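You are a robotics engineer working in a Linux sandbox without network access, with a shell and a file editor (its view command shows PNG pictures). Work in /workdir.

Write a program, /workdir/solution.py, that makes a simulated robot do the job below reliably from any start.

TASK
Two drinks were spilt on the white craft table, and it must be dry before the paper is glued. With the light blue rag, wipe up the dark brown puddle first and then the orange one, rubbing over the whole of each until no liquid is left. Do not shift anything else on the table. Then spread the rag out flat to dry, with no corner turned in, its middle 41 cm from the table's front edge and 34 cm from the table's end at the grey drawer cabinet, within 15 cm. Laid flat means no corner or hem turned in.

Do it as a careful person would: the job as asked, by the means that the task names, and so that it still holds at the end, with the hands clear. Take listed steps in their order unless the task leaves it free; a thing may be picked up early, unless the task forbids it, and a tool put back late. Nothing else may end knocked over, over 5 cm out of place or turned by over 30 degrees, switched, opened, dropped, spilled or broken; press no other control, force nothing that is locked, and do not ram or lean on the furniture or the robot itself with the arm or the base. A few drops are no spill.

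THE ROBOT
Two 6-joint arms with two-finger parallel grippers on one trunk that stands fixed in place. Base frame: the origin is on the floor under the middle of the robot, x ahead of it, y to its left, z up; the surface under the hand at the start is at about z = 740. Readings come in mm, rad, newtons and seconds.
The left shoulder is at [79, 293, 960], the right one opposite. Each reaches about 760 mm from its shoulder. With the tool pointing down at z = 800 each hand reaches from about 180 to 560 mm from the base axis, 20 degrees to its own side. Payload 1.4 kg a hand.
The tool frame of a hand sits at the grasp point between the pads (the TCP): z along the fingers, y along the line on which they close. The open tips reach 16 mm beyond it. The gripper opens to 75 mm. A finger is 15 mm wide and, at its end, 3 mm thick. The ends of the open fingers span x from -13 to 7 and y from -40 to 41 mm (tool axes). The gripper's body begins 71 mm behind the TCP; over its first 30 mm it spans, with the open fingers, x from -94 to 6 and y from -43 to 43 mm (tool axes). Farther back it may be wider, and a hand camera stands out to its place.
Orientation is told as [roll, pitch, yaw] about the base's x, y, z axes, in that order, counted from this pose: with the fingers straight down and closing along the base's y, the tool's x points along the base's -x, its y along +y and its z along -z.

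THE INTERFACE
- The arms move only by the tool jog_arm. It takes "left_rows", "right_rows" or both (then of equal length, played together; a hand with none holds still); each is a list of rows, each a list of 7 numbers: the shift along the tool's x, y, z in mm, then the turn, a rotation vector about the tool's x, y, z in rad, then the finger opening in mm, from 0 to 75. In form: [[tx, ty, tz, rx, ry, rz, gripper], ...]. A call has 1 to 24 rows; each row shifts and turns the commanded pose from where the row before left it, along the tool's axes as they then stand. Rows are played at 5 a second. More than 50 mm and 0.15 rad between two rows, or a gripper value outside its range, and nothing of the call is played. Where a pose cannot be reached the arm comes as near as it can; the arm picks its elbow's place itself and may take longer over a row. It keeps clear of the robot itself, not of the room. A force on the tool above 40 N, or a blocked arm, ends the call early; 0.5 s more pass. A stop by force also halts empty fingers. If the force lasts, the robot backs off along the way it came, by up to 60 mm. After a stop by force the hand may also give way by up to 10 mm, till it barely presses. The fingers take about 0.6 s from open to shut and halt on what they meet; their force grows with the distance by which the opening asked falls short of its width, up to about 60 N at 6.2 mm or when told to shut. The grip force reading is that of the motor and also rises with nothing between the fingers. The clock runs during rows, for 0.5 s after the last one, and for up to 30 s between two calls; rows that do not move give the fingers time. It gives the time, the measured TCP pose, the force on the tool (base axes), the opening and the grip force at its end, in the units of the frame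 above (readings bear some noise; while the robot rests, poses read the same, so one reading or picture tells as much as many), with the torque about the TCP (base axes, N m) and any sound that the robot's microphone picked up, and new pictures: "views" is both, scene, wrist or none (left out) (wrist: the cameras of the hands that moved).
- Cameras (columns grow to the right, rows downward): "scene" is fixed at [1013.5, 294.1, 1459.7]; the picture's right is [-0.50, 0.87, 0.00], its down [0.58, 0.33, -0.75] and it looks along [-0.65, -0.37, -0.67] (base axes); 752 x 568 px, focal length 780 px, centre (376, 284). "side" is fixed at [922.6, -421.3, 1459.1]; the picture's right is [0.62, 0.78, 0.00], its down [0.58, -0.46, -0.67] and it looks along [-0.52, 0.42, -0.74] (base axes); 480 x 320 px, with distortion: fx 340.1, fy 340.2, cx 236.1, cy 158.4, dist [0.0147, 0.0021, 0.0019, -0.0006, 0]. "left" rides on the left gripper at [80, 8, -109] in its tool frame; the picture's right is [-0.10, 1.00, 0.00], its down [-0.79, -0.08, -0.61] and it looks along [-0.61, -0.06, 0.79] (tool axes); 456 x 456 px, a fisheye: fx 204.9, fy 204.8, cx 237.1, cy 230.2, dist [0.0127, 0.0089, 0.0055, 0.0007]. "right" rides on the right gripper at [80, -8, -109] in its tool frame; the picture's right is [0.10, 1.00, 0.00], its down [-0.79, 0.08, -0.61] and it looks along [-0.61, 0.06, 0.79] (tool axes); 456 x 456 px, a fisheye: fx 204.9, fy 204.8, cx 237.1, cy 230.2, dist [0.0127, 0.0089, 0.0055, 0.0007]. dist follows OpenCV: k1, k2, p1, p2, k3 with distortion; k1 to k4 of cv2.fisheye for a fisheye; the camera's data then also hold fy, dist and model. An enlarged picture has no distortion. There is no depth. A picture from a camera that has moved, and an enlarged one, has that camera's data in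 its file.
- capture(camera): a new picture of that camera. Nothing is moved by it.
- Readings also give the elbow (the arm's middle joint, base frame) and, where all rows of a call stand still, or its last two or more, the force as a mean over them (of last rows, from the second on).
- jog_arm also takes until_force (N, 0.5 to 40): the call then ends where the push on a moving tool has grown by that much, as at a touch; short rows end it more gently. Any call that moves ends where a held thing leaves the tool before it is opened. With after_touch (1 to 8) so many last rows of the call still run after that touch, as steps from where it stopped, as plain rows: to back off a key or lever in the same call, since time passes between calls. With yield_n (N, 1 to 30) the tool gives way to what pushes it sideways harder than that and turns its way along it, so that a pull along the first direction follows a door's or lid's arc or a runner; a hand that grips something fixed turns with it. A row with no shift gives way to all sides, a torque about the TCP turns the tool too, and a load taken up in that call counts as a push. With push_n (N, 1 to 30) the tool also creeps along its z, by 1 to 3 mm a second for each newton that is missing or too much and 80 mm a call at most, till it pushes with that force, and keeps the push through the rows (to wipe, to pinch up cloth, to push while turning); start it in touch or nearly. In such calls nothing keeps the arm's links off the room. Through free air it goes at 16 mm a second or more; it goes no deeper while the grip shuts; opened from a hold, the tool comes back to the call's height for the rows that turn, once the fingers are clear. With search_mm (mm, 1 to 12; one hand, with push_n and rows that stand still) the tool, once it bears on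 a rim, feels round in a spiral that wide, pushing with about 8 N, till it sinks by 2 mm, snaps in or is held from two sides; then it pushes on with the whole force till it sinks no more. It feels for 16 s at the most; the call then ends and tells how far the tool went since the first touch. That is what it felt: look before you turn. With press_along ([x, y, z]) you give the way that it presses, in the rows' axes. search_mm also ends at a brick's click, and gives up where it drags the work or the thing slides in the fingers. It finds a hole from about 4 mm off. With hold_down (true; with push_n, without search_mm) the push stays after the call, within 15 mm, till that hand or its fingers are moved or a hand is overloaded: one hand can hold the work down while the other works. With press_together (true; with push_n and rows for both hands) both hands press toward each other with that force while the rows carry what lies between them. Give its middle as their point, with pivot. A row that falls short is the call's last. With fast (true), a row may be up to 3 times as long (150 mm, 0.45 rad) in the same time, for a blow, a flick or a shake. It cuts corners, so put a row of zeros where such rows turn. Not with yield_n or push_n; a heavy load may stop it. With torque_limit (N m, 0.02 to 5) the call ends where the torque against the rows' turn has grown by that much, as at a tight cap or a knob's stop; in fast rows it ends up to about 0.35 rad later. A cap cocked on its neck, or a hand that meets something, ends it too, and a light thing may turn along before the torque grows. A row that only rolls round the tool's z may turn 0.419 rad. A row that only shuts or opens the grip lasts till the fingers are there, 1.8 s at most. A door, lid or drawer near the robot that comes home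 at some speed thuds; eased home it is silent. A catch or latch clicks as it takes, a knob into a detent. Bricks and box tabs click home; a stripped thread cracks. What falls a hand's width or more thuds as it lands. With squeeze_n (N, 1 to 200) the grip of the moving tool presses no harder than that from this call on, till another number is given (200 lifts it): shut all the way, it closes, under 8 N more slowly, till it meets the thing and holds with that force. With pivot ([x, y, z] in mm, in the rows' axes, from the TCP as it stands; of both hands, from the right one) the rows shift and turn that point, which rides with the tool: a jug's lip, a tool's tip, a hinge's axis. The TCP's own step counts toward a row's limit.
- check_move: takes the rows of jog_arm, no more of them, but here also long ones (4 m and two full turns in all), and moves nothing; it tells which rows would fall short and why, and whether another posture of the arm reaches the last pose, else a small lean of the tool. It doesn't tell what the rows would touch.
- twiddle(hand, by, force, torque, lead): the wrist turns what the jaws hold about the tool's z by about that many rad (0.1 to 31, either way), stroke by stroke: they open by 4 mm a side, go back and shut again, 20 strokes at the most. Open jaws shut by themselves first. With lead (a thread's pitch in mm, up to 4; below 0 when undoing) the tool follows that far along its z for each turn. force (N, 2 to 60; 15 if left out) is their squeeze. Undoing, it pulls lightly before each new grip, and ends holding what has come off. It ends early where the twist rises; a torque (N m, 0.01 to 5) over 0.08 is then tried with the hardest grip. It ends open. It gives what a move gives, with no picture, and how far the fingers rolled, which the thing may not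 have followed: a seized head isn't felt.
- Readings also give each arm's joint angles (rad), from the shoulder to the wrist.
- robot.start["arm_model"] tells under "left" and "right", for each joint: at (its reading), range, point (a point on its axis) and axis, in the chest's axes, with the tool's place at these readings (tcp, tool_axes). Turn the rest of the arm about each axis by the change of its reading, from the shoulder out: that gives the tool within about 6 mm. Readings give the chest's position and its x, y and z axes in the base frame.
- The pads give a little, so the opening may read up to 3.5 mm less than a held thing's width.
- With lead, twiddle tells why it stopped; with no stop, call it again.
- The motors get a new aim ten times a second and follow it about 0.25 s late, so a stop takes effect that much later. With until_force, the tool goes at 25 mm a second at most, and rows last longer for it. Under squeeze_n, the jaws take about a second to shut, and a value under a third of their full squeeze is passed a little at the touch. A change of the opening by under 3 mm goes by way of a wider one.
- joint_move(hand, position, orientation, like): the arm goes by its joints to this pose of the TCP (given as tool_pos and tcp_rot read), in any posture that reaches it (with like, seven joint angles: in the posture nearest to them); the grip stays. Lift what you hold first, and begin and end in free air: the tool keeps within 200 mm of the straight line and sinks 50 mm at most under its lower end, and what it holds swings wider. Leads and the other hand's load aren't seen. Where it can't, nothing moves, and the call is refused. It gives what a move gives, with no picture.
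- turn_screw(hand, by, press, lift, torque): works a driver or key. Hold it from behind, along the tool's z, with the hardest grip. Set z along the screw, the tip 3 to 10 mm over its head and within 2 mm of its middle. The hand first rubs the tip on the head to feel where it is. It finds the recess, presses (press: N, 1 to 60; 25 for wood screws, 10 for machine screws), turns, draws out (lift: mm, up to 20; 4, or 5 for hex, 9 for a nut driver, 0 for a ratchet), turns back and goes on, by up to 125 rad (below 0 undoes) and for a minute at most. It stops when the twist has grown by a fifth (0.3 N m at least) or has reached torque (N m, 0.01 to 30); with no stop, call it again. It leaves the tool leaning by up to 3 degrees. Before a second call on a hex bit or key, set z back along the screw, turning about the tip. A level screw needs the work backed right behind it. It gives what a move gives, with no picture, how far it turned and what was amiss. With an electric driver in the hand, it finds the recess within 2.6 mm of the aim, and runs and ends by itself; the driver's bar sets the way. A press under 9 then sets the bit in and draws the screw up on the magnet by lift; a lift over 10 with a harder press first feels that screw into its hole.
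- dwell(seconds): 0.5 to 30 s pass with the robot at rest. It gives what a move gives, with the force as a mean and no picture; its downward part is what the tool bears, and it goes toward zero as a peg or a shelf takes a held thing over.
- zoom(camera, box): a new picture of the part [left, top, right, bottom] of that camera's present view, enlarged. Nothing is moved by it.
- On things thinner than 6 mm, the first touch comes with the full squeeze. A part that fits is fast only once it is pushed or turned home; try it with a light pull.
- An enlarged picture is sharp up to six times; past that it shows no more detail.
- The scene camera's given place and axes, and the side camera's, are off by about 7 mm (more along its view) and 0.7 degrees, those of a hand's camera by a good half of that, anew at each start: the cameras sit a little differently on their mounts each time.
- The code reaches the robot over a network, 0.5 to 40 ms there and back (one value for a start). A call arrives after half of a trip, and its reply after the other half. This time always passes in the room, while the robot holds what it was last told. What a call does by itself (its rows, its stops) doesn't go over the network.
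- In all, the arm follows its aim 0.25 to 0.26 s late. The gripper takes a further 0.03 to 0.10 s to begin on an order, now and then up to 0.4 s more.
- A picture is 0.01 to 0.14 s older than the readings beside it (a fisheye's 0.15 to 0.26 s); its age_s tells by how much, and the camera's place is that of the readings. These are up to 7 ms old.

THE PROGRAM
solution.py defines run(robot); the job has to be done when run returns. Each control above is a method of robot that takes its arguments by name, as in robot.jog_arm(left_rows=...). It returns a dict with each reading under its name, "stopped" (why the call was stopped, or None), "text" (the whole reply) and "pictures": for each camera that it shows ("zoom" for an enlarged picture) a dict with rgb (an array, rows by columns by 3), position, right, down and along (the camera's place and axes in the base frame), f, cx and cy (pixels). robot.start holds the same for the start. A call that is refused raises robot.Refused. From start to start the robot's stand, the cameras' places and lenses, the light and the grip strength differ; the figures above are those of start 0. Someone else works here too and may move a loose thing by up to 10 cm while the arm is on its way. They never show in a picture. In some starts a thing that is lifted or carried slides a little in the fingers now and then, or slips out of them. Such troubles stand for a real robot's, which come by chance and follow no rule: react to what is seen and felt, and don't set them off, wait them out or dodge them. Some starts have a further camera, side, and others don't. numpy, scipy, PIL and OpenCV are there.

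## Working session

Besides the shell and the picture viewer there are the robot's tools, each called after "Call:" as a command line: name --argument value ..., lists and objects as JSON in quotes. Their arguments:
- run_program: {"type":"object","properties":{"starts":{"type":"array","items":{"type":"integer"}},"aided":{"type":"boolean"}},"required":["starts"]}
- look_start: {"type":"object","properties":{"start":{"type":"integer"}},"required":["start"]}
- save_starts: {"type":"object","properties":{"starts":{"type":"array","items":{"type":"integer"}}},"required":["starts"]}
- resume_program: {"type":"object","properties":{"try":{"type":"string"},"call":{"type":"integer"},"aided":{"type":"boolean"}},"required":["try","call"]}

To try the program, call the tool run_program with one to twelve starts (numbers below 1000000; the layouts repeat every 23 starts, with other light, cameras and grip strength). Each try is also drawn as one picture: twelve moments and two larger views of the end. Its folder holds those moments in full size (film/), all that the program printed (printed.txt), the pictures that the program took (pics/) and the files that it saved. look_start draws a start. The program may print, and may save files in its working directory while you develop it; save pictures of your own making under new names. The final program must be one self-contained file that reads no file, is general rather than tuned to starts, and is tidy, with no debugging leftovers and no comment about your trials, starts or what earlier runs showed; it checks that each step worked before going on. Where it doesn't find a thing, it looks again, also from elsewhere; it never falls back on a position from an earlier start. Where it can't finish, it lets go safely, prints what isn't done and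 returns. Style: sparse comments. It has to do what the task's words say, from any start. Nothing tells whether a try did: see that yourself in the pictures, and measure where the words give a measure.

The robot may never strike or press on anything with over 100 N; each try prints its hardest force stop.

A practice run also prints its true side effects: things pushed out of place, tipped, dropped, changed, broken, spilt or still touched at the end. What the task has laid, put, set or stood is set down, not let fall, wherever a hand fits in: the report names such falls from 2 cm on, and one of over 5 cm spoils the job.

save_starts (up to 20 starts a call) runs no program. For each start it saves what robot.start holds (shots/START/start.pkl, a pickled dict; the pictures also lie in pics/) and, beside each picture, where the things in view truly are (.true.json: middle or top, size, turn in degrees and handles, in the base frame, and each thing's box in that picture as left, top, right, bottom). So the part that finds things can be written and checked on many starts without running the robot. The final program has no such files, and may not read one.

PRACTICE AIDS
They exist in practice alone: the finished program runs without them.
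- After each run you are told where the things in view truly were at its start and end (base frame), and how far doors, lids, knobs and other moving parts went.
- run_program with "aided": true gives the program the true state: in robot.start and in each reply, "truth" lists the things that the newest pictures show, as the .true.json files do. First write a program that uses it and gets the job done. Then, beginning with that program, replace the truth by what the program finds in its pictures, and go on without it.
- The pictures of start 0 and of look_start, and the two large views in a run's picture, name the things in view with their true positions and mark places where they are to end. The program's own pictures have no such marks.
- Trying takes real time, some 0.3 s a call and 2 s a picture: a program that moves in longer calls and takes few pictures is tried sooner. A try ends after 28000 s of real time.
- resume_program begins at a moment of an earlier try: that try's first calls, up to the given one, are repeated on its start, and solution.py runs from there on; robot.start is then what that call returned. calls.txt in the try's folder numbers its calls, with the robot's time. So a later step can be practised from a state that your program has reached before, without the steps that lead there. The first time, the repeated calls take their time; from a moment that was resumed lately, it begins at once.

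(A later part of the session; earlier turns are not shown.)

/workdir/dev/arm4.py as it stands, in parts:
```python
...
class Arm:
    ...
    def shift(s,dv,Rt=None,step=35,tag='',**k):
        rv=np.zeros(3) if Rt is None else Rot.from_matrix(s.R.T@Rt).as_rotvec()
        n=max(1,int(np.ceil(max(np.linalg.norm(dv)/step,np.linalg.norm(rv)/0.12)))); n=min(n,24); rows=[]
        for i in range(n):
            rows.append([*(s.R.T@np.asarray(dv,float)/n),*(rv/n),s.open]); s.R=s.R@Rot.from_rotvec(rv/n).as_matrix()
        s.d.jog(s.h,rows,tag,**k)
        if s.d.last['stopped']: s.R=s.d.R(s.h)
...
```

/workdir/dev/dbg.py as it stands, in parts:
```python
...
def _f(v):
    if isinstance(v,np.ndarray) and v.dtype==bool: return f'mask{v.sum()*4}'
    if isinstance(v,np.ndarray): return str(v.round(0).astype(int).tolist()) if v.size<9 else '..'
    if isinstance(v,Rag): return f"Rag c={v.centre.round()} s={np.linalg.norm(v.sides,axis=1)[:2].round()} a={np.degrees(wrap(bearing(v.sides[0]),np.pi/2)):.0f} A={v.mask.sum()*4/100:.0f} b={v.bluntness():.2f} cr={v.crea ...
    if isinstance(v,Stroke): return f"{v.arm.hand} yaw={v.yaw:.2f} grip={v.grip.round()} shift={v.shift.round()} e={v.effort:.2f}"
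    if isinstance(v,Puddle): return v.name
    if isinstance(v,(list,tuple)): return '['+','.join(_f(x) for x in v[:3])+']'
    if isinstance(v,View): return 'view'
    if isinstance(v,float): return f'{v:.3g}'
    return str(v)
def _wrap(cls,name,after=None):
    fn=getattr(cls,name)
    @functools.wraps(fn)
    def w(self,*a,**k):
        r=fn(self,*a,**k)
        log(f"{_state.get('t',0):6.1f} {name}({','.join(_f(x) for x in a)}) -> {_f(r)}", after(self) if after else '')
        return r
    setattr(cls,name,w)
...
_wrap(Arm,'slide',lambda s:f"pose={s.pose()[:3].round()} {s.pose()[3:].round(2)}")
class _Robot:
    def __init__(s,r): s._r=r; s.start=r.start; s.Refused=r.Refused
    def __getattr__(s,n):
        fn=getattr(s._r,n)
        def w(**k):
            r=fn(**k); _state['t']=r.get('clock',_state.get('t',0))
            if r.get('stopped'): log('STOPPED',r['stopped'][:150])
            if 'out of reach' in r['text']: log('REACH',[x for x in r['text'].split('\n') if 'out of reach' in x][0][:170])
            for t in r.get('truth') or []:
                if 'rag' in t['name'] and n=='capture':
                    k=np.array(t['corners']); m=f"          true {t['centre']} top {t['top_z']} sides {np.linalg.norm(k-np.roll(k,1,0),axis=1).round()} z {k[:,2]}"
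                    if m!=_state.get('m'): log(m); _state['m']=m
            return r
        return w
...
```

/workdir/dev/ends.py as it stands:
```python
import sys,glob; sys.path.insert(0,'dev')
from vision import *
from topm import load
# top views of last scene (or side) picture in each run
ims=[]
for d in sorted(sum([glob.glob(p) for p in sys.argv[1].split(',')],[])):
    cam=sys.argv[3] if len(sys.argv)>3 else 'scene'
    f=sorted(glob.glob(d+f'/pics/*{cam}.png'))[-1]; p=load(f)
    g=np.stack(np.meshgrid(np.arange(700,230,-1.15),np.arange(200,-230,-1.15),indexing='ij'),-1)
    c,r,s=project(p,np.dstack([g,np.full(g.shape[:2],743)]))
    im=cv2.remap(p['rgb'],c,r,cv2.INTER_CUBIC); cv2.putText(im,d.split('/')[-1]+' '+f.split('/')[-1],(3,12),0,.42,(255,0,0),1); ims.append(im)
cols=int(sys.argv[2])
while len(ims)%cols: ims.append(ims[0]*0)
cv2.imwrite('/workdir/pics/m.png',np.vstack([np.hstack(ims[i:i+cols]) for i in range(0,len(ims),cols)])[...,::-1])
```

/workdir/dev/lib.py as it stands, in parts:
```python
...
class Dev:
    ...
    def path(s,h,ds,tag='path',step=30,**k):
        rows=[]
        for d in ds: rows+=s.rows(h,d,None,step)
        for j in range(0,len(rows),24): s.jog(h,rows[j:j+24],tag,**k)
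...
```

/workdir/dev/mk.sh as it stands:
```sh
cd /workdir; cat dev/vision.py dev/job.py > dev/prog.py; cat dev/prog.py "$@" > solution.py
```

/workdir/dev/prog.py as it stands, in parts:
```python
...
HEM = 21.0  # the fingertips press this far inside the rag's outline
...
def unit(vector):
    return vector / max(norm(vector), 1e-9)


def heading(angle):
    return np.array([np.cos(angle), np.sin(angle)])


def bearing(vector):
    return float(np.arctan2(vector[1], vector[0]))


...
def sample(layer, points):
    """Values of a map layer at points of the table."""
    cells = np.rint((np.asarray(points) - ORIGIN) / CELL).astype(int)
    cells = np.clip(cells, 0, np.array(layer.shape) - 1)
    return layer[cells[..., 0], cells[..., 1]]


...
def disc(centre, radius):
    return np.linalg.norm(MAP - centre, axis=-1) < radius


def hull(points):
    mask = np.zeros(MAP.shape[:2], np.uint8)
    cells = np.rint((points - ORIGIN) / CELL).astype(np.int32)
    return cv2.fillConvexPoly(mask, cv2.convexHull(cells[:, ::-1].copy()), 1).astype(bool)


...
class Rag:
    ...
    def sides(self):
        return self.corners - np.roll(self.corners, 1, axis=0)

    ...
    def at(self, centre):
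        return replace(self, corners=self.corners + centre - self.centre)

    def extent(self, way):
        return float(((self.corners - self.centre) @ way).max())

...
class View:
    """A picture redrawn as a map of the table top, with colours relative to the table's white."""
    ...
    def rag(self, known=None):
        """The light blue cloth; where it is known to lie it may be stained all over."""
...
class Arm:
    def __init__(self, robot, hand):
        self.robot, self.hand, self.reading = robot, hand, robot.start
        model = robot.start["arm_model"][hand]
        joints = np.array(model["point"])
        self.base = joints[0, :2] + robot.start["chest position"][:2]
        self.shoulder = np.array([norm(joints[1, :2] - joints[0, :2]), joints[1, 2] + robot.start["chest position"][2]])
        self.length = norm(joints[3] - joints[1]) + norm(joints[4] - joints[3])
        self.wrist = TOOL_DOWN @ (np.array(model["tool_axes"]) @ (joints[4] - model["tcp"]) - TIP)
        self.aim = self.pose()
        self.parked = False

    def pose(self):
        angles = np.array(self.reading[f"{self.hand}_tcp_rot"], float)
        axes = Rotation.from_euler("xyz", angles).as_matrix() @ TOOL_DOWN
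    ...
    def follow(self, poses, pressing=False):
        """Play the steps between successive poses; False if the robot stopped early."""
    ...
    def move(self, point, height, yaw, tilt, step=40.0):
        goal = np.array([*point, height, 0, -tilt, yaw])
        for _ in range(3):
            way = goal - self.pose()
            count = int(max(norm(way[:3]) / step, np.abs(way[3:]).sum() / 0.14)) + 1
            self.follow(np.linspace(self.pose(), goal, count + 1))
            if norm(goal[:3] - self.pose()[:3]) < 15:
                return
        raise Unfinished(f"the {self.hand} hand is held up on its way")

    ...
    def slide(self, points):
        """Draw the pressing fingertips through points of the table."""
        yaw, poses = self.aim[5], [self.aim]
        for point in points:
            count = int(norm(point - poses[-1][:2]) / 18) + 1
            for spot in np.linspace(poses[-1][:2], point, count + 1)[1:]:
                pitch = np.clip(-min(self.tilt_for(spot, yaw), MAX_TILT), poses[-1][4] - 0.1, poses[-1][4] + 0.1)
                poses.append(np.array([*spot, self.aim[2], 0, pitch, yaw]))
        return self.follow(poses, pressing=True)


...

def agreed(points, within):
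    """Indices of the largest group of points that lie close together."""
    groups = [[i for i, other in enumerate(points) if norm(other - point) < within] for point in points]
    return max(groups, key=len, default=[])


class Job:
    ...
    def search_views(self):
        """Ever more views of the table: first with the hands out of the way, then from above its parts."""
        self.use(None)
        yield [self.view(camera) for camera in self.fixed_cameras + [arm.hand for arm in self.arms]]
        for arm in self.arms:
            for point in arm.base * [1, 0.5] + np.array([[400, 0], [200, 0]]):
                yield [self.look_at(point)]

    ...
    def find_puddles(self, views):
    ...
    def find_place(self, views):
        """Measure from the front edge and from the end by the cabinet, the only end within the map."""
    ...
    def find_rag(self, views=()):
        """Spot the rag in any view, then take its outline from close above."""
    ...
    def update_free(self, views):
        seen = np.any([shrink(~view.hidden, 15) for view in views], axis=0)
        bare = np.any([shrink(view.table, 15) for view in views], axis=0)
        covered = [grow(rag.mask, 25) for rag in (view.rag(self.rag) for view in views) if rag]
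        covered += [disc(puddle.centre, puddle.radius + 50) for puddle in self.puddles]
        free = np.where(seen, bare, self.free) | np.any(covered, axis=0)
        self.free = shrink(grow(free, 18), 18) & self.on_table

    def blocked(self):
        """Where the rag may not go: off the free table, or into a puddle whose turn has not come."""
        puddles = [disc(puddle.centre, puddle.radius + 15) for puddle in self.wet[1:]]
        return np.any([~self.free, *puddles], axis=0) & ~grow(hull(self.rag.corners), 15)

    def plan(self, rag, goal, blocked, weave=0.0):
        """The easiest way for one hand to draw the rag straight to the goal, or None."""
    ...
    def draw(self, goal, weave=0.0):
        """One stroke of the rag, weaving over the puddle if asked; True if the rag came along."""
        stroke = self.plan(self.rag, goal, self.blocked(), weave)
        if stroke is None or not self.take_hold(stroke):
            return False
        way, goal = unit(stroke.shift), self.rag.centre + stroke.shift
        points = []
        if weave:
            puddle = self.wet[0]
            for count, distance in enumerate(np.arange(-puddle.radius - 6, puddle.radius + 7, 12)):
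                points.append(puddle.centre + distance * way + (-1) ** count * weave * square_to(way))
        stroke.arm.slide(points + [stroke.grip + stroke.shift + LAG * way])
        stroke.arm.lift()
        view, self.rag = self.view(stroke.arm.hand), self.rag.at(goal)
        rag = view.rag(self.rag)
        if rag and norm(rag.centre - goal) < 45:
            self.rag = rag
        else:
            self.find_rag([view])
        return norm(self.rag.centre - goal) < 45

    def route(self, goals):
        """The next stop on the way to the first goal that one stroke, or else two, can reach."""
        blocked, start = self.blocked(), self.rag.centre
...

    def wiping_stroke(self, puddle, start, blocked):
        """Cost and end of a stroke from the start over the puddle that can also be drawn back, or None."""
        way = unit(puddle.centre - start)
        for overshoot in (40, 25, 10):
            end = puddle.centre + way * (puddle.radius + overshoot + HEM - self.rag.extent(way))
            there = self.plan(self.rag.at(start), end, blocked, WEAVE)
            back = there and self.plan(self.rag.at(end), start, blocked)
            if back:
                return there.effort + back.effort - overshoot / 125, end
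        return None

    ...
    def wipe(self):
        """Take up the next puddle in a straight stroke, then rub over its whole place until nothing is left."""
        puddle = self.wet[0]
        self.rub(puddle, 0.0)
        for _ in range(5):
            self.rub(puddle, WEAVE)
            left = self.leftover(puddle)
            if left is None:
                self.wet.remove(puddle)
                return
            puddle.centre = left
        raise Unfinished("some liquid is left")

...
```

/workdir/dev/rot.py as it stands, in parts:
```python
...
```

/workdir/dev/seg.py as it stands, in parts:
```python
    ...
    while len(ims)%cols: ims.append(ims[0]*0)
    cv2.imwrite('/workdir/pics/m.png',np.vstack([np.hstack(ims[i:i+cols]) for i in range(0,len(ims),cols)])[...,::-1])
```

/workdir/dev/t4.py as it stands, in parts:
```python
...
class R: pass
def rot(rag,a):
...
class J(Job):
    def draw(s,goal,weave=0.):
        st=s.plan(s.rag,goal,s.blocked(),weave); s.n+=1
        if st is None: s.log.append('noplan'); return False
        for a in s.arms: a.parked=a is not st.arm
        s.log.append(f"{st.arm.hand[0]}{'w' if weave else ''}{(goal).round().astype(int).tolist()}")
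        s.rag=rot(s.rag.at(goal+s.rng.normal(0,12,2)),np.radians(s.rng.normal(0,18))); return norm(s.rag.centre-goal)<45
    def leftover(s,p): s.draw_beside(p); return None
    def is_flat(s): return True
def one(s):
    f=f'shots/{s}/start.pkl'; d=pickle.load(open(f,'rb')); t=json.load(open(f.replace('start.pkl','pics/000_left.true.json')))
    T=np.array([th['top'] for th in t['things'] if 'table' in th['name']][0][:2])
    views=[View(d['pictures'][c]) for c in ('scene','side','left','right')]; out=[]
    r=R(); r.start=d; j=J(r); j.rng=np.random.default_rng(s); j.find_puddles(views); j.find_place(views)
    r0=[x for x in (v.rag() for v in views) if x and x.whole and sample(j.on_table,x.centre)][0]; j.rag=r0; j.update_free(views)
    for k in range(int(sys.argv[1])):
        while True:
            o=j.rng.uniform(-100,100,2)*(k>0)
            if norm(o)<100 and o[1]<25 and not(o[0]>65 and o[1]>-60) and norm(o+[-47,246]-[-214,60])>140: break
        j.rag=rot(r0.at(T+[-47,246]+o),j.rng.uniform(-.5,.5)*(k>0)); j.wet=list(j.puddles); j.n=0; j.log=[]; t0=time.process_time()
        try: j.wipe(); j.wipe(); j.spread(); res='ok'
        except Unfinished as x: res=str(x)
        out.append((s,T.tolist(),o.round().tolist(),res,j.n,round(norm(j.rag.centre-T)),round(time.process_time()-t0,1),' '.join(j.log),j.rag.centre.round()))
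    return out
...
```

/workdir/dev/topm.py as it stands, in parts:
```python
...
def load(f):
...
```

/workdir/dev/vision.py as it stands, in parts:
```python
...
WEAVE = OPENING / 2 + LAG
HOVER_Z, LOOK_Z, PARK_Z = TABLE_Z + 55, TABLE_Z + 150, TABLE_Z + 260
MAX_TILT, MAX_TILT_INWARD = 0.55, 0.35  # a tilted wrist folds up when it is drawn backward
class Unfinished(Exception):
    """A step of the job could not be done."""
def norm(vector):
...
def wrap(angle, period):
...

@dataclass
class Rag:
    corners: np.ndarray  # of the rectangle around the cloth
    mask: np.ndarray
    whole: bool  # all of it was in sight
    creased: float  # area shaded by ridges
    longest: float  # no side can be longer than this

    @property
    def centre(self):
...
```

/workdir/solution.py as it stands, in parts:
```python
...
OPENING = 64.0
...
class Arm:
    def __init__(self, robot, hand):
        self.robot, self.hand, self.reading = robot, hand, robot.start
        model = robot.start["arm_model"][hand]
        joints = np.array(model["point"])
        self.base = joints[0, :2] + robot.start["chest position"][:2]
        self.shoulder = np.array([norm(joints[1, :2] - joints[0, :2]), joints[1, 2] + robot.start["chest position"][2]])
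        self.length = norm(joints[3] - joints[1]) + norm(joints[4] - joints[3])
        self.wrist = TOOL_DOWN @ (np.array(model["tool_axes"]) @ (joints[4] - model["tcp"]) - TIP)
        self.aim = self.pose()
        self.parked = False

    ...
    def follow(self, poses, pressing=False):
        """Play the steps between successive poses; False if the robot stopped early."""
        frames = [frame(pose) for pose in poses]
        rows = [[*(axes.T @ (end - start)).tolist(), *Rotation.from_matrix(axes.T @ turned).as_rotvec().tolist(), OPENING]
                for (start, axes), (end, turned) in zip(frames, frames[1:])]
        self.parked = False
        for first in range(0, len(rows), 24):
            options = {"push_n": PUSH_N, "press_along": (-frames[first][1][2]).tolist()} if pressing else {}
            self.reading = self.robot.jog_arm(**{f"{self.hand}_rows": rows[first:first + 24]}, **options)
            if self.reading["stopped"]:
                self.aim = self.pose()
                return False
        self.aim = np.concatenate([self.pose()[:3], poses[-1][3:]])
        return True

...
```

```bash
cd /workdir && head -4 runs/016_start6/log.txt | cut -c1-200; cat > dev/t5.py <<'EOF'
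import sys; sys.path.insert(0,'dev')
from t4 import *
d=pickle.load(open('shots/6/start.pkl','rb'))
cams=('scene','side','left','right') if len(sys.argv)<2 else ('scene','left','right')
views=[View(d['pictures'][c]) for c in cams]
r=R(); r.start=d; j=J(r); j.find_puddles(views); j.find_place(views)
r0=[x for x in (v.rag() for v in views) if x and x.whole and sample(j.on_table,x.centre)][0]; j.rag=r0; j.update_free(views); j.wet=list(j.puddles)
c=np.array([337.,2]); a=np.radians(-43)
j.rag=replace(r0,corners=c+np.array([heading(a+np.pi/4+k*np.pi/2) for k in range(4)])*162/2**.5)
p=j.wet[0]; b=j.blocked(); print(p, j.wet[1])
none=np.zeros_like(b)
for turn in np.arange(16)*np.pi/8:
    way=heading(bearing(j.rag.sides[0])+turn); start=p.centre+way*(p.radius+j.rag.extent(way)+35)
    w=unit(p.centre-start); o=[]
    for ov in (40,25,10):
        end=p.centre+w*(p.radius+ov+HEM-j.rag.extent(w))
        o.append(''.join('y' if x else '-' for x in (j.plan(j.rag.at(start),end,none),j.plan(j.rag.at(end),start,none),j.plan(j.rag.at(start),end,b),j.plan(j.rag.at(start),end,b,22),j.plan(j.rag.at(start),end,b,44))))
    print(round(np.degrees(bearing(way))),start.round(),o,'direct',bool(j.plan(j.rag,start,b)))
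im=np.dstack([b*120+(~j.free)*100,hull(j.rag.corners)*200,disc(p.centre,p.radius)*200]).astype(np.uint8)
cv2.imwrite('pics/m.png',im[::-1,::-1])
EOF
python3 dev/t5.py; python3 dev/t5.py x
```

```text
          true [539.0, 216.0, 743.0] top 746.0 sides [146. 147. 147. 147.] z [746. 743. 743. 743.]
   5.2 find_rag([view,view,view]) -> None Rag c=[533. 213.] s=[156. 152.] a=1 A=239 b=1.67 cr=52 W
   5.2 survey() -> None place=[579. -57.] [('brown', array([362.,  20.]), 38), ('orange', array([ 390., -165.]), 32)] flat=236 longest=165
DISPLACE [-50.   0.] ['scene']
Puddle(name='brown', centre=array([363.5,  23.5]), radius=np.float64(38.11142349243164)) Puddle(name='orange', centre=array([ 395.5, -158. ]), radius=np.float64(32.13355827331543))
47 [469. 136.] ['yyy--', 'yyyy-', 'yyyyy'] direct True
69 [426. 191.] ['yy---', 'yy---', 'yy---'] direct False
92 [357. 211.] ['yy---', 'yy---', 'yy---'] direct False
114 [289. 186.] ['yy---', 'yy---', 'yy---'] direct False
137 [251. 129.] ['yy---', 'yy---', 'yy---'] direct False
159 [196.  86.] ['yy---', 'yy---', 'yy---'] direct False
-178 [176.  17.] ['yy---', 'yy---', 'yy---'] direct False
-156 [201. -51.] ['yy---', 'yy---', 'yy---'] direct False
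-133 [258. -89.] ['yy---', 'yy---', 'yy---'] direct False
-111 [ 301. -144.] ['yy---', 'yy---', 'yy---'] direct False
-88 [ 370. -164.] ['yy---', 'yy---', 'yy---'] direct False
-66 [ 438. -139.] ['yy---', 'yy---', 'yy---'] direct False
-43 [476. -82.] ['yy---', 'yy---', 'yy---'] direct False
-21 [531. -39.] ['y-y--', 'y-y--', 'y-y--'] direct False
2 [551.  30.] ['y-y--', 'y-y--', 'y-yy-'] direct False
24 [526.  98.] ['y-yy-', 'y-yy-', 'y-yyy'] direct False
Puddle(name='brown', centre=array([362.,  20.]), radius=np.float64(38.27541732788086)) Puddle(name='orange', centre=array([ 390., -165.]), radius=np.float64(32.360904693603516))
47 [467. 133.] ['yyyy-', 'yyyy-', 'yyyyy'] direct True
69 [425. 188.] ['yy---', 'yy---', 'yy---'] direct False
92 [355. 208.] ['yy---', 'yy---', 'yy---'] direct False
114 [288. 183.] ['yy---', 'yy---', 'yy---'] direct False
137 [249. 125.] ['yy---', 'yy---', 'yy---'] direct False
159 [194.  83.] ['yy---', 'yy---', 'yy---'] direct False
-178 [174.  13.] ['yy---', 'yy---', 'yy---'] direct False
-156 [199. -54.] ['yy---', 'yy---', 'yy---'] direct False
-133 [257. -93.] ['yy---', 'yy---', 'yy---'] direct False
-111 [ 299. -148.] ['yy---', 'yy---', 'yy---'] direct False
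-88 [ 369. -168.] ['yy---', 'yy---', 'yy---'] direct False
-66 [ 436. -143.] ['yy---', 'yy---', 'yy---'] direct False
-43 [475. -85.] ['yy---', 'yy---', 'yy---'] direct False
-21 [530. -43.] ['y-y--', 'y-y--', 'y-y--'] direct False
2 [550.  27.] ['y-yy-', 'y-yy-', 'y-yy-'] direct False
24 [525.  94.] ['y-yy-', 'y-yy-', 'y-yyy'] direct False
```

View /workdir/pics/m.png

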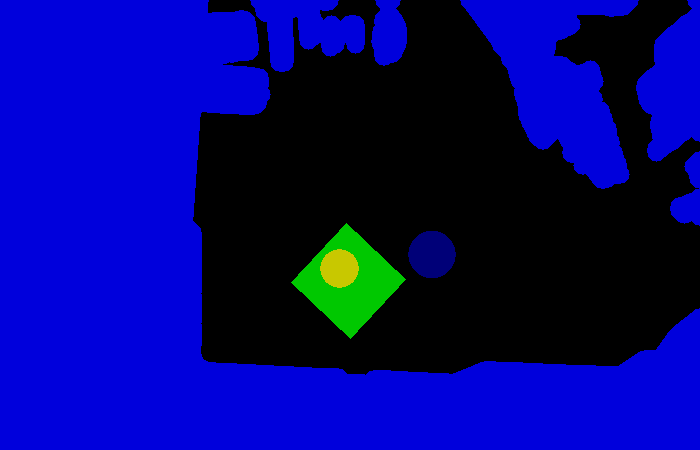

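```bash
cd /workdir && ls shots/6/pics; python3 -c "
import json
t=json.load(open('shots/6/pics/000_scene.true.json'))
for th in t['things']: print(th['name'],th.get('centre',th.get('top')),th.get('size'))"
```

```text
000_left.json
000_left.png
000_left.true.json
000_right.json
000_right.png
000_right.true.json
000_scene.json
000_scene.png
000_scene.true.json
000_side.json
000_side.png
000_side.true.json
blue rag [539.0, 216.0, 743.0] None
left of the table [585.0, -30.0, 740.0] [310.0, 320.0]
```

View /workdir/shots/6/pics/000_scene.png

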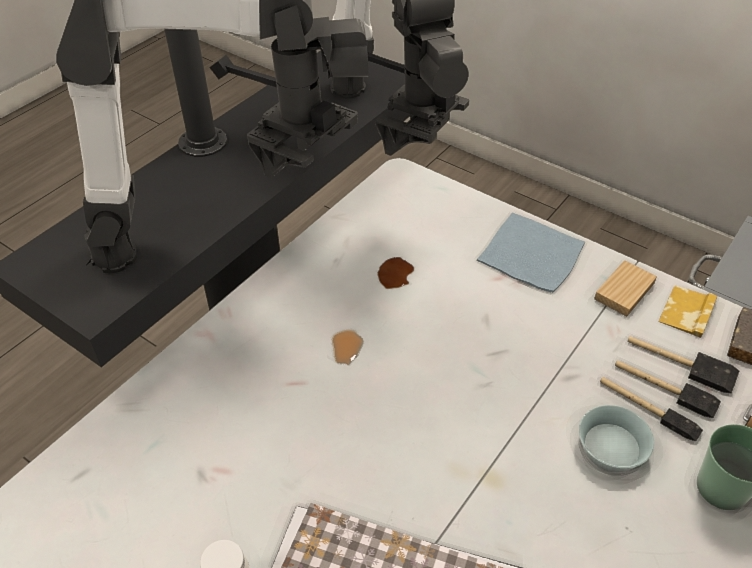

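```bash
cd /workdir && cp dev/job.py dev/job_016.py && python3 - <<'EOF'
import re
p='dev/job.py'; s=open(p).read()
def rep(a,b,n=1):
    global s
    assert s.count(a)==n,(a,s.count(a))
    s=s.replace(a,b)
rep("""        self.aim = self.pose()
        self.parked = False

    def pose""","""        self.aim = self.pose()
        self.lean = np.zeros(2)
        self.parked = False

    def pose""")
rep("""        goal = np.array([*point, height, 0, -tilt, yaw])
""","""        goal = np.array([*point, height, self.lean @ heading(yaw), -tilt, yaw])
""")
rep("""        yaw, poses = self.aim[5], [self.aim]
        for point in points:
""","""        roll, yaw, poses = self.aim[3], self.aim[5], [self.aim]
        for point in np.maximum(points, [NEAREST_X, -np.inf]):
""")
rep("""                poses.append(np.array([*spot, self.aim[2], 0, pitch, yaw]))
        return self.follow(poses, pressing=True)
""","""                poses.append(np.array([*spot, self.aim[2], roll, pitch, yaw]))
        return self.follow(poses, pressing=True)

    def level(self, way, swing):
        \"\"\"A drawn rag swings in behind the fingertip that bears harder: lean the hand onto the other one.\"\"\"
        if abs(swing) < 0.7:
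            self.lean = np.clip(self.lean - 0.08 * swing * way, -0.08, 0.08)
""")
rep("""            for arm in self.arms:
                outward =""","""            if min(grip[0], grip[0] + shift[0]) < NEAREST_X - 25:
                continue
            for arm in self.arms:
                outward =""")
rep("""            self.find_rag([view])
        return norm(self.rag.centre - goal) < 45
""","""            self.find_rag([view])
        if not weave:
            stroke.arm.level(way, wrap(bearing(self.rag.sides[0]) - stroke.yaw, np.pi / 2))
        return norm(self.rag.centre - goal) < 45
""")
a=s.index("    def wiping_stroke("); b=s.index("    def leftover(")
s=s[:a]+'''    def wiping_pass(self, puddle, start, blocked):
        """The fullest pass from the start over the puddle that can also be drawn back, or None."""
        way = unit(puddle.centre - start)
        for weave, overshoot in product((WEAVE, WEAVE / 2), (40, 25, 10)):
            end = puddle.centre + way * (puddle.radius + overshoot + HEM - self.rag.extent(way))
            there = self.plan(self.rag.at(start), end, blocked, weave)
            back = there and self.plan(self.rag.at(end), start, blocked)
            if back:
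                return Pass(start, end, weave, there.effort + back.effort - overshoot / 125 - weave / 60)
        return None

    def draw_beside(self, puddle):
        """Get the rag ready for a pass over the puddle, clear of it, and return that pass."""
        for attempt in range(10):
            blocked, here, options = self.blocked(), self.rag.centre, []
            for turn in np.arange(16) * np.pi / 8:
                way = heading(bearing(self.rag.sides[0]) + turn)
                starts = [puddle.centre + way * (puddle.radius + self.rag.extent(way) + gap) for gap in (35, 18)]
                option = self.wiping_pass(puddle, starts[0], blocked) or self.wiping_pass(puddle, starts[1], blocked)
                if option:
                    option.effort += norm(option.start - here) / 500
                    options.append(option)
            options.sort(key=lambda option: option.effort)
            gap = norm(puddle.centre - here) - puddle.radius - self.rag.extent(unit(puddle.centre - here))
            ready = 5 < gap < 100 and self.wiping_pass(puddle, here, blocked)
            if ready and (not options or ready.effort < options[0].effort + 0.3 * (attempt + 1)):
                return ready
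            self.draw(self.route([option.start for option in options if norm(option.start - here) > 15])[0])
        raise Unfinished("the rag does not follow the fingers")

    def rub(self, puddle, weaving):
        for _ in range(4):
            wipe = self.draw_beside(puddle)
            if self.draw(wipe.end, wipe.weave if weaving else 0.0):
                return
        raise Unfinished("the rag does not follow the fingers")

'''+s[b:]
rep("""        self.rub(puddle, 0.0)
""","""        self.rub(puddle, weaving=False)
""")
rep("self.rub(puddle, WEAVE)","self.rub(puddle, weaving=True)")
rep("""def agreed(points""","""@dataclass
class Pass:
    start: np.ndarray
    end: np.ndarray
    weave: float
    effort: float


def agreed(points""")
open(p,'w').write(s)
p='dev/vision.py'; s=open(p).read()
rep("""HOVER_Z, LOOK_Z""","""NEAREST_X = 262.0  # a pressing hand is sent no nearer to the trunk
HOVER_Z, LOOK_Z""")
open(p,'w').write(s)
p='dev/dbg.py'; s=open(p).read()
rep("    if isinstance(v,Puddle)","""    if isinstance(v,Pass): return f"Pass end={v.end.round()} w={v.weave:.0f} e={v.effort:.2f}"
    if isinstance(v,Puddle)""")
rep("class _Robot:","_wrap(Arm,'level',lambda s:f'lean={s.lean.round(3)}')\nclass _Robot:")
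open(p,'w').write(s)
p='dev/t4.py'; s=open(p).read()
rep("j.rag=rot(r0.at(T+[-47,246]+o),j.rng.uniform(-.5,.5)*(k>0))","j.rag=rot(r0.at(T+[-47,246]+o),j.rng.uniform(-.5,.5)*(k>0)); j.rag.corners=j.rag.centre+(j.rag.corners-j.rag.centre)*j.rng.uniform(152,166)/norm(j.rag.sides[0])")
rep("s.rng.normal(0,18)","s.rng.normal(0,25)")
open(p,'w').write(s)
EOF
sh dev/mk.sh dev/dbg.py; nproc; time python3 dev/t4.py 15 0,1,2,6,100,104,5000,5001
```

```text
2
120 fail 0 strokes [10. 12. 14. 16.] dist [36.5 67.2 95. ] cpu [2.4 3.6]
(0, [585.0, -30.0], [0.0, -0.0], 'ok', 15, 41, 2.8, 'l[358, 172] l[368, 27] l[355, 172] lw[368, 26] l[321, 164] l[336, -34] r[293, -101] r[353, 0] r[400, -145] r[319, -45] rw[407, -161] r[300, -230] r[360, -295] r[443, -297] r[564, -94]', array([582., -71.]))
real	3m1.015s
user	5m15.412s
sys	0m1.800s
```

Call:
run_program --starts '[6,104,4,11,12,8]' --aided true

```text
start 6: the program ran to its end; ended at 225 s after 169 calls; force stops 0; side effects: none; picture: runs/018_start6/film.png
truly, at the start (base frame, mm): blue rag middle [539.0, 216.0, 743.0]; left of the table top [585.0, -30.0, 740.0], turned -90.0 degrees
truly, at the end (base frame, mm): blue rag middle [566.0, -66.0, 743.0]; left of the table top [585.0, -30.0, 740.0], turned -90.0 degrees; decoupage glue lid middle [533.0, -552.0, 832.0], turned -110.0 degrees; decoupage glue jar middle [533.0, -552.0, 788.0], turned -110.0 degrees
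truly, parts that move: brayer roller turns from 0 (shut) to 360 (open) degrees: -0.3 at the start, -0.3 to -0.3 on the way, -0.3 at the end
Both puddles are wiped up and the rag lies flat at its place.

start 104: the program ran to its end; ended at 178 s after 132 calls; force stops 0; side effects: none; picture: runs/018_start104/film.png
truly, at the start (base frame, mm): blue rag middle [489.0, 216.0, 743.0]; left of the table top [535.0, -30.0, 740.0], turned -90.0 degrees; pine shelf block middle [662.0, 225.0, 749.0], turned -94.0 degrees
truly, at the end (base frame, mm): blue rag middle [541.0, -27.0, 743.0]; left of the table top [535.0, -30.0, 740.0], turned -90.0 degrees; decoupage glue lid middle [483.0, -552.0, 832.0], turned -110.0 degrees; decoupage glue jar middle [483.0, -552.0, 788.0], turned -110.0 degrees; pine shelf block middle [662.0, 225.0, 749.0], turned -94.0 degrees; long gingham paper middle [639.0, -431.0, 745.0]
truly, parts that move: brayer roller turns from 0 (shut) to 360 (open) degrees: -0.3 at the start, -0.3 to -0.3 on the way, -0.3 at the end
Both puddles are wiped up and the rag lies flat at its place.

start 4: the program ran to its end; ended at 182 s after 137 calls; force stops 0; side effects: none; picture: runs/018_start4/film.png
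truly, at the start (base frame, mm): blue rag middle [489.0, 266.0, 743.0]; left of the table top [535.0, 20.0, 740.0], turned -90.0 degrees; pine shelf block middle [662.0, 275.0, 749.0], turned -94.0 degrees; decoupage glue lid middle [483.0, -502.0, 832.0], turned -110.0 degrees
truly, at the end (base frame, mm): blue rag middle [533.0, 38.0, 743.0]; left of the table top [535.0, 20.0, 740.0], turned -90.0 degrees; decoupage glue lid middle [483.0, -502.0, 832.0], turned -110.0 degrees; decoupage glue jar middle [483.0, -502.0, 788.0], turned -110.0 degrees; long gingham paper middle [639.0, -381.0, 745.0]; pine shelf block middle [662.0, 275.0, 749.0], turned -94.0 degrees
truly, parts that move: brayer roller turns from 0 (shut) to 360 (open) degrees: -0.3 at the start, -0.3 to -0.3 on the way, -0.3 at the end
Both puddles are wiped up and the rag lies flat at its place.

start 11: the program ran to its end; ended at 197 s after 148 calls; force stops 0; side effects: none; picture: runs/018_start11/film.png
truly, at the start (base frame, mm): blue rag middle [489.0, 216.0, 743.0]; left of the table top [535.0, -30.0, 740.0], turned -90.0 degrees; pine shelf block middle [662.0, 225.0, 749.0], turned -94.0 degrees
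truly, at the end (base frame, mm): blue rag middle [535.0, -56.0, 743.0]; left of the table top [535.0, -30.0, 740.0], turned -90.0 degrees; decoupage glue lid middle [483.0, -552.0, 832.0], turned -110.0 degrees; decoupage glue jar middle [483.0, -552.0, 788.0], turned -110.0 degrees; pine shelf block middle [662.0, 225.0, 749.0], turned -94.0 degrees; long gingham paper middle [639.0, -432.0, 745.0]
truly, parts that move: brayer roller turns from 0 (shut) to 360 (open) degrees: -0.3 at the start, -0.3 to -0.3 on the way, -0.3 at the end
Both puddles are wiped up and the rag lies flat at its place.

start 12: the program ran to its end; ended at 184 s after 133 calls; force stops 0; side effects: none; picture: runs/018_start12/film.png
truly, at the start (base frame, mm): blue rag middle [489.0, 216.0, 743.0]; left of the table top [535.0, -30.0, 740.0], turned -90.0 degrees; pine shelf block middle [662.0, 225.0, 749.0], turned -94.0 degrees
truly, at the end (base frame, mm): blue rag middle [554.0, -21.0, 743.0]; left of the table top [535.0, -30.0, 740.0], turned -90.0 degrees; decoupage glue lid middle [483.0, -552.0, 832.0], turned -110.0 degrees; decoupage glue jar middle [483.0, -552.0, 788.0], turned -110.0 degrees; pine shelf block middle [662.0, 225.0, 749.0], turned -94.0 degrees; long gingham paper middle [639.0, -431.0, 745.0]
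truly, parts that move: brayer roller turns from 0 (shut) to 360 (open) degrees: -0.3 at the start, -0.3 to -0.3 on the way, -0.3 at the end
Both puddles are wiped up and the rag lies flat at its place.

start 8: the program ran to its end; ended at 181 s after 132 calls; force stops 0; side effects: none; picture: runs/018_start8/film.png
truly, at the start (base frame, mm): blue rag middle [489.0, 216.0, 743.0]; left of the table top [535.0, -30.0, 740.0], turned -90.0 degrees
truly, at the end (base frame, mm): blue rag middle [548.0, -31.0, 743.0]; left of the table top [535.0, -30.0, 740.0], turned -90.0 degrees; decoupage glue lid middle [483.0, -552.0, 832.0], turned -110.0 degrees; decoupage glue jar middle [483.0, -552.0, 788.0], turned -110.0 degrees; pine shelf block middle [662.0, 225.0, 749.0], turned -94.0 degrees; long gingham paper middle [639.0, -432.0, 745.0]
truly, parts that move: brayer roller turns from 0 (shut) to 360 (open) degrees: -0.3 at the start, -0.3 to -0.3 on the way, -0.3 at the end
Both puddles are wiped up and the rag lies flat at its place.
```

```bash
cd /workdir && cp solution.py dev/sol_018.py; python3 dev/rot.py 'runs/018*' | cut -c1-200; grep -h -E 'STOPPED|REACH' runs/018*/log.txt | cut -c1-170; grep -v -E '   true|slide|take_hold' runs/018_start6/log.txt | cut -c1-150; for d in runs/018*; do grep '   true' $d/log.txt | tail -1; done; python3 dev/ends.py 'runs/018*' 3
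```

```text
018_start104 l+8:+1 l-10:+0 l-2:-2 lw+2:-1 l-3:-1 l+12:-0 r+2:+20 r-7:+2 rw-1:+8 r-11:-3 r+34:-2
018_start11 l+9:-0 l-7:-1 l-0:+3 lw-6:-1 l-1:+4 l-1:-0 r-3:-5 r-9:-5 rw+6:+12 r+0:+1 r-26:+41 r+18:-5
018_start12 l+9:-0 l-7:+0 l-1:-3 lw+1:-1 l-2:-1 l+14:-0 r-0:+19 r-1:+0 rw-8:+2 r-2:-0 r-22:-8
018_start4 l+7:+0 l-5:+1 l+1:+3 lw-6:-5 l+3:+5 l+6:-33 r+21:-9 r-6:-4 rw+2:+15 l+2:+4 l+20:-3
018_start6 l+10:-2 l-0:+18 l-14:-18 l+16:-1 lw+0:+1 l-6:-0 l+7:+0 r+2:+17 r-5:+6 r-29:-3 rw+6:+1 r-9:+10 r-30:-6 r+35:+0
018_start8 l+5:-0 l-9:+0 l+3:+2 lw-1:-1 l+1:+1 l+3:-0 r+2:+13 r-0:+1 rw-3:+8 r-1:+1 r-31:-7
rms 9.009941760577489 >20: 0.02857142857142857
   6.4 find_rag([view,view,view]) -> None Rag c=[532. 215.] s=[156. 152.] a=1 A=236 b=1.81 cr=48 W
   6.4 survey() -> None place=[579. -45.] [('brown', array([364.,  24.]), 38), ('orange', array([ 396., -158.]), 32)] flat=235 longest=165
  19.8 level([-1, 0],-0.0213) -> None lean=[-0.002 -0.   ]
  19.8 draw([360, 174]) -> True Rag c=[357. 170.] s=[153. 150.] a=0 A=224 b=2.15 cr=3244 
  19.8 draw_beside(brown) -> Pass end=[364.   4.] w=44 e=-1.05 
  33.3 level([0, -1],0.312) -> None lean=[-0.001  0.025]
  33.3 draw([364, 4],0) -> True Rag c=[333.  29.] s=[158. 162.] a=16 A=258 b=2.52 cr=64 
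  45.1 level([0, 1],-0.321) -> None lean=[-0.003  0.05 ]
  45.1 draw([314, 175]) -> True Rag c=[307. 164.] s=[160. 154.] a=1 A=219 b=1.92 cr=2084 
  57.0 level([1, 0],-0.0161) -> None lean=[-0.002  0.051]
  57.0 draw([355, 182]) -> True Rag c=[353. 181.] s=[162. 160.] a=2 A=258 b=1.65 cr=848 W
  57.0 draw_beside(brown) -> Pass end=[357.  11.] w=44 e=-1.05 
  79.0 draw([357, 11],44) -> True Rag c=[347.  20.] s=[159. 162.] a=1 A=259 b=1.72 cr=0 W
  91.0 level([0, 1],-0.00761) -> None lean=[-0.002  0.051]
  91.0 draw([354, 182]) -> True Rag c=[355. 183.] s=[161. 154.] a=2 A=243 b=2.10 cr=3000 
  91.0 draw_beside(brown) -> Pass end=[357.  13.] w=44 e=-1.05 
  95.3 leftover(brown) -> None 
 109.6 level([0, -1],0.0077) -> None lean=[-0.002  0.052]
 109.6 draw([390, -10]) -> True Rag c=[393.  -3.] s=[159. 160.] a=1 A=253 b=1.71 cr=0 
 109.6 draw_beside(orange) -> Pass end=[ 396. -171.] w=44 e=-0.90 
 126.6 level([0, -1],0.302) -> None lean=[-0.     0.024]
 126.6 draw([396, -171],0) -> True Rag c=[ 390. -152.] s=[150. 137.] a=16 A=198 b=1.78 cr=2372 
 143.1 find_rag([view]) -> None Rag c=[ 333. -171.] s=[150. 151.] a=23 A=225 b=1.76 cr=0 W
 143.1 level([-1, 0],0.105) -> None lean=[0.008 0.026]
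 143.1 draw([284, -181]) -> False Rag c=[ 333. -171.] s=[150. 151.] a=23 A=225 b=1.76 cr=0 W
 156.4 level([0, 1],-0.0535) -> None lean=[0.008 0.03 ]
 156.4 draw([343, -17]) -> True Rag c=[336. -23.] s=[154. 150.] a=20 A=238 b=1.87 cr=224 W
 156.4 draw_beside(orange) -> Pass end=[ 402. -155.] w=44 e=-1.04 
 174.1 draw([402, -155],44) -> True Rag c=[ 414. -155.] s=[151. 144.] a=19 A=213 b=1.97 cr=2676 
 190.4 level([0, -1],0.186) -> None lean=[0.005 0.045]
 190.4 draw([444, -283]) -> True Rag c=[ 424. -278.] s=[149. 150.] a=33 A=226 b=1.71 cr=0 W
 202.8 level([1, 0],-0.0936) -> None lean=[0.012 0.045]
 202.8 draw([476, -266]) -> True Rag c=[ 463. -257.] s=[154. 156.] a=28 A=238 b=1.85 cr=640 W
 202.8 draw_beside(orange) -> Pass end=[ 392. -136.] w=44 e=-1.05 
 206.4 leftover(orange) -> None 
 219.6 level([0, 1],0.0124) -> None lean=[0.012 0.044]
 219.6 draw([559, -65]) -> True Rag c=[570. -64.] s=[153. 154.] a=29 A=231 b=2.06 cr=2172 
 224.1 is_flat() -> True Rag c=[563. -65.] s=[150. 148.] a=31 A=227 b=2.08 cr=0 W
          true [541.0, -27.0, 743.0] top 745.0 sides [147. 146. 141. 148.] z [745. 743. 743. 743.]
          true [535.0, -56.0, 743.0] top 746.0 sides [147. 147. 146. 144.] z [744. 743. 743. 745.]
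          true [554.0, -21.0, 743.0] top 745.0 sides [143. 146. 147. 142.] z [745. 743. 743. 743.]
          true [533.0, 38.0, 743.0] top 745.0 sides [146. 144. 142. 145.] z [743. 743. 743. 745.]
          true [566.0, -66.0, 743.0] top 745.0 sides [147. 145. 142. 146.] z [745. 743. 743. 743.]
          true [548.0, -31.0, 743.0] top 747.0 sides [140. 147. 146. 145.] z [745. 743. 743. 743.]
```

View /workdir/pics/m.png

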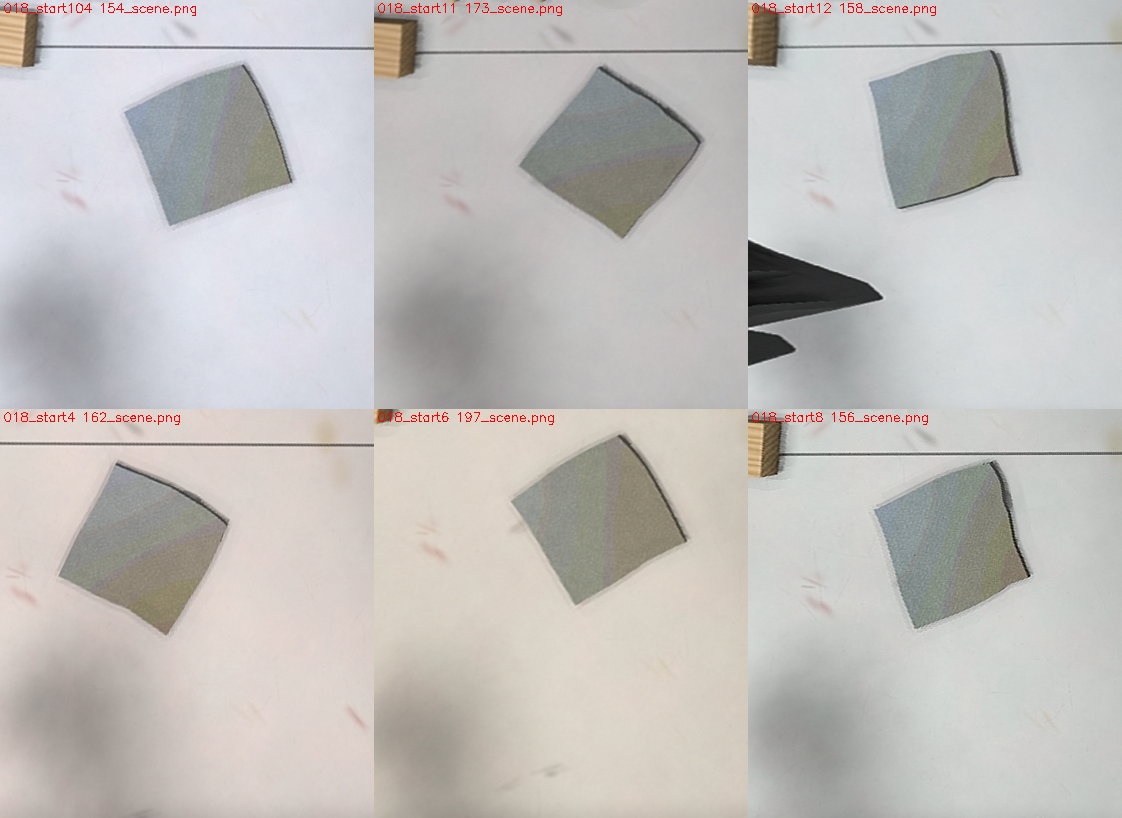

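```bash
cd /workdir && sh dev/mk.sh && awk 'length>120{print FILENAME": "FNR": "length}' solution.py; python3 -m pyflakes solution.py 2>&1 | head; python3 -m pycodestyle --max-line-length=120 solution.py 2>&1 | head -5; grep -n '#' solution.py; wc -l solution.py; python3 - <<'EOF'
import ast,re
src=open('/workdir/solution.py').read()
t=ast.parse(src)
names=[n.name for n in ast.walk(t) if isinstance(n,(ast.FunctionDef,ast.ClassDef))]+[x.id for n in t.body if isinstance(n,ast.Assign) for tg in n.targets for x in ast.walk(tg) if isinstance(x,ast.Name)]
print([n for n in names if len(re.findall(r'\b'+n+r'\b',src))<2])
EOF
```

```text
solution.py: 332: 122
python3.13: No module named pyflakes
python3.13: No module named pycodestyle
25:TIP = np.array([-3.0, 0.0, 16.0])  # between the fingertips, in the tool frame
28:HEM = 21.0  # the fingertips press this far inside the rag's outline
29:LAG = 12.0  # sliding fingertips trail their command by about this much
31:NEAREST_X = 262.0  # a pressing hand is sent no nearer to the trunk
33:MAX_TILT, MAX_TILT_INWARD = 0.55, 0.35  # a tilted wrist folds up when it is drawn backward
143:    corners: np.ndarray  # of the rectangle around the cloth
145:    whole: bool  # all of it was in sight
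146:    creased: float  # area shaded by ridges
147:    longest: float  # no side can be longer than this
196:        # Sure patches of each kind spread out as far as the sharpest edge between them.
767 solution.py
['run']
```

```bash
cd /workdir && python3 - <<'EOF'
p='dev/job.py'; s=open(p).read()
a="""        rows = [[*(axes.T @ (end - start)).tolist(), *Rotation.from_matrix(axes.T @ turned).as_rotvec().tolist(), OPENING]
                for (start, axes), (end, turned) in zip(frames, frames[1:])]
"""
b="""        rows = [np.r_[axes.T @ (end - start), Rotation.from_matrix(axes.T @ turned).as_rotvec(), OPENING].tolist()
                for (start, axes), (end, turned) in zip(frames, frames[1:])]
"""
assert a in s; s=s.replace(a,b)
a="""        joints = np.array(model["point"])
        self.base = joints[0, :2] + robot.start["chest position"][:2]
        self.shoulder = np.array([norm(joints[1, :2] - joints[0, :2]), joints[1, 2] + robot.start["chest position"][2]])
"""
b="""        joints, chest = np.array(model["point"]), robot.start["chest position"]
        self.base = joints[0, :2] + chest[:2]
        self.shoulder = np.array([norm(joints[1, :2] - joints[0, :2]), joints[1, 2] + chest[2]])
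"""
assert a in s; s=s.replace(a,b)
open(p,'w').write(s)
EOF
sh dev/mk.sh && awk 'length>120' solution.py; python3 -c "import ast;ast.parse(open('solution.py').read())"; cp solution.py dev/clean_019.py; md5sum solution.py
```

```text
76551a08a60397dc4e6c80a42ee83c1b  solution.py
```

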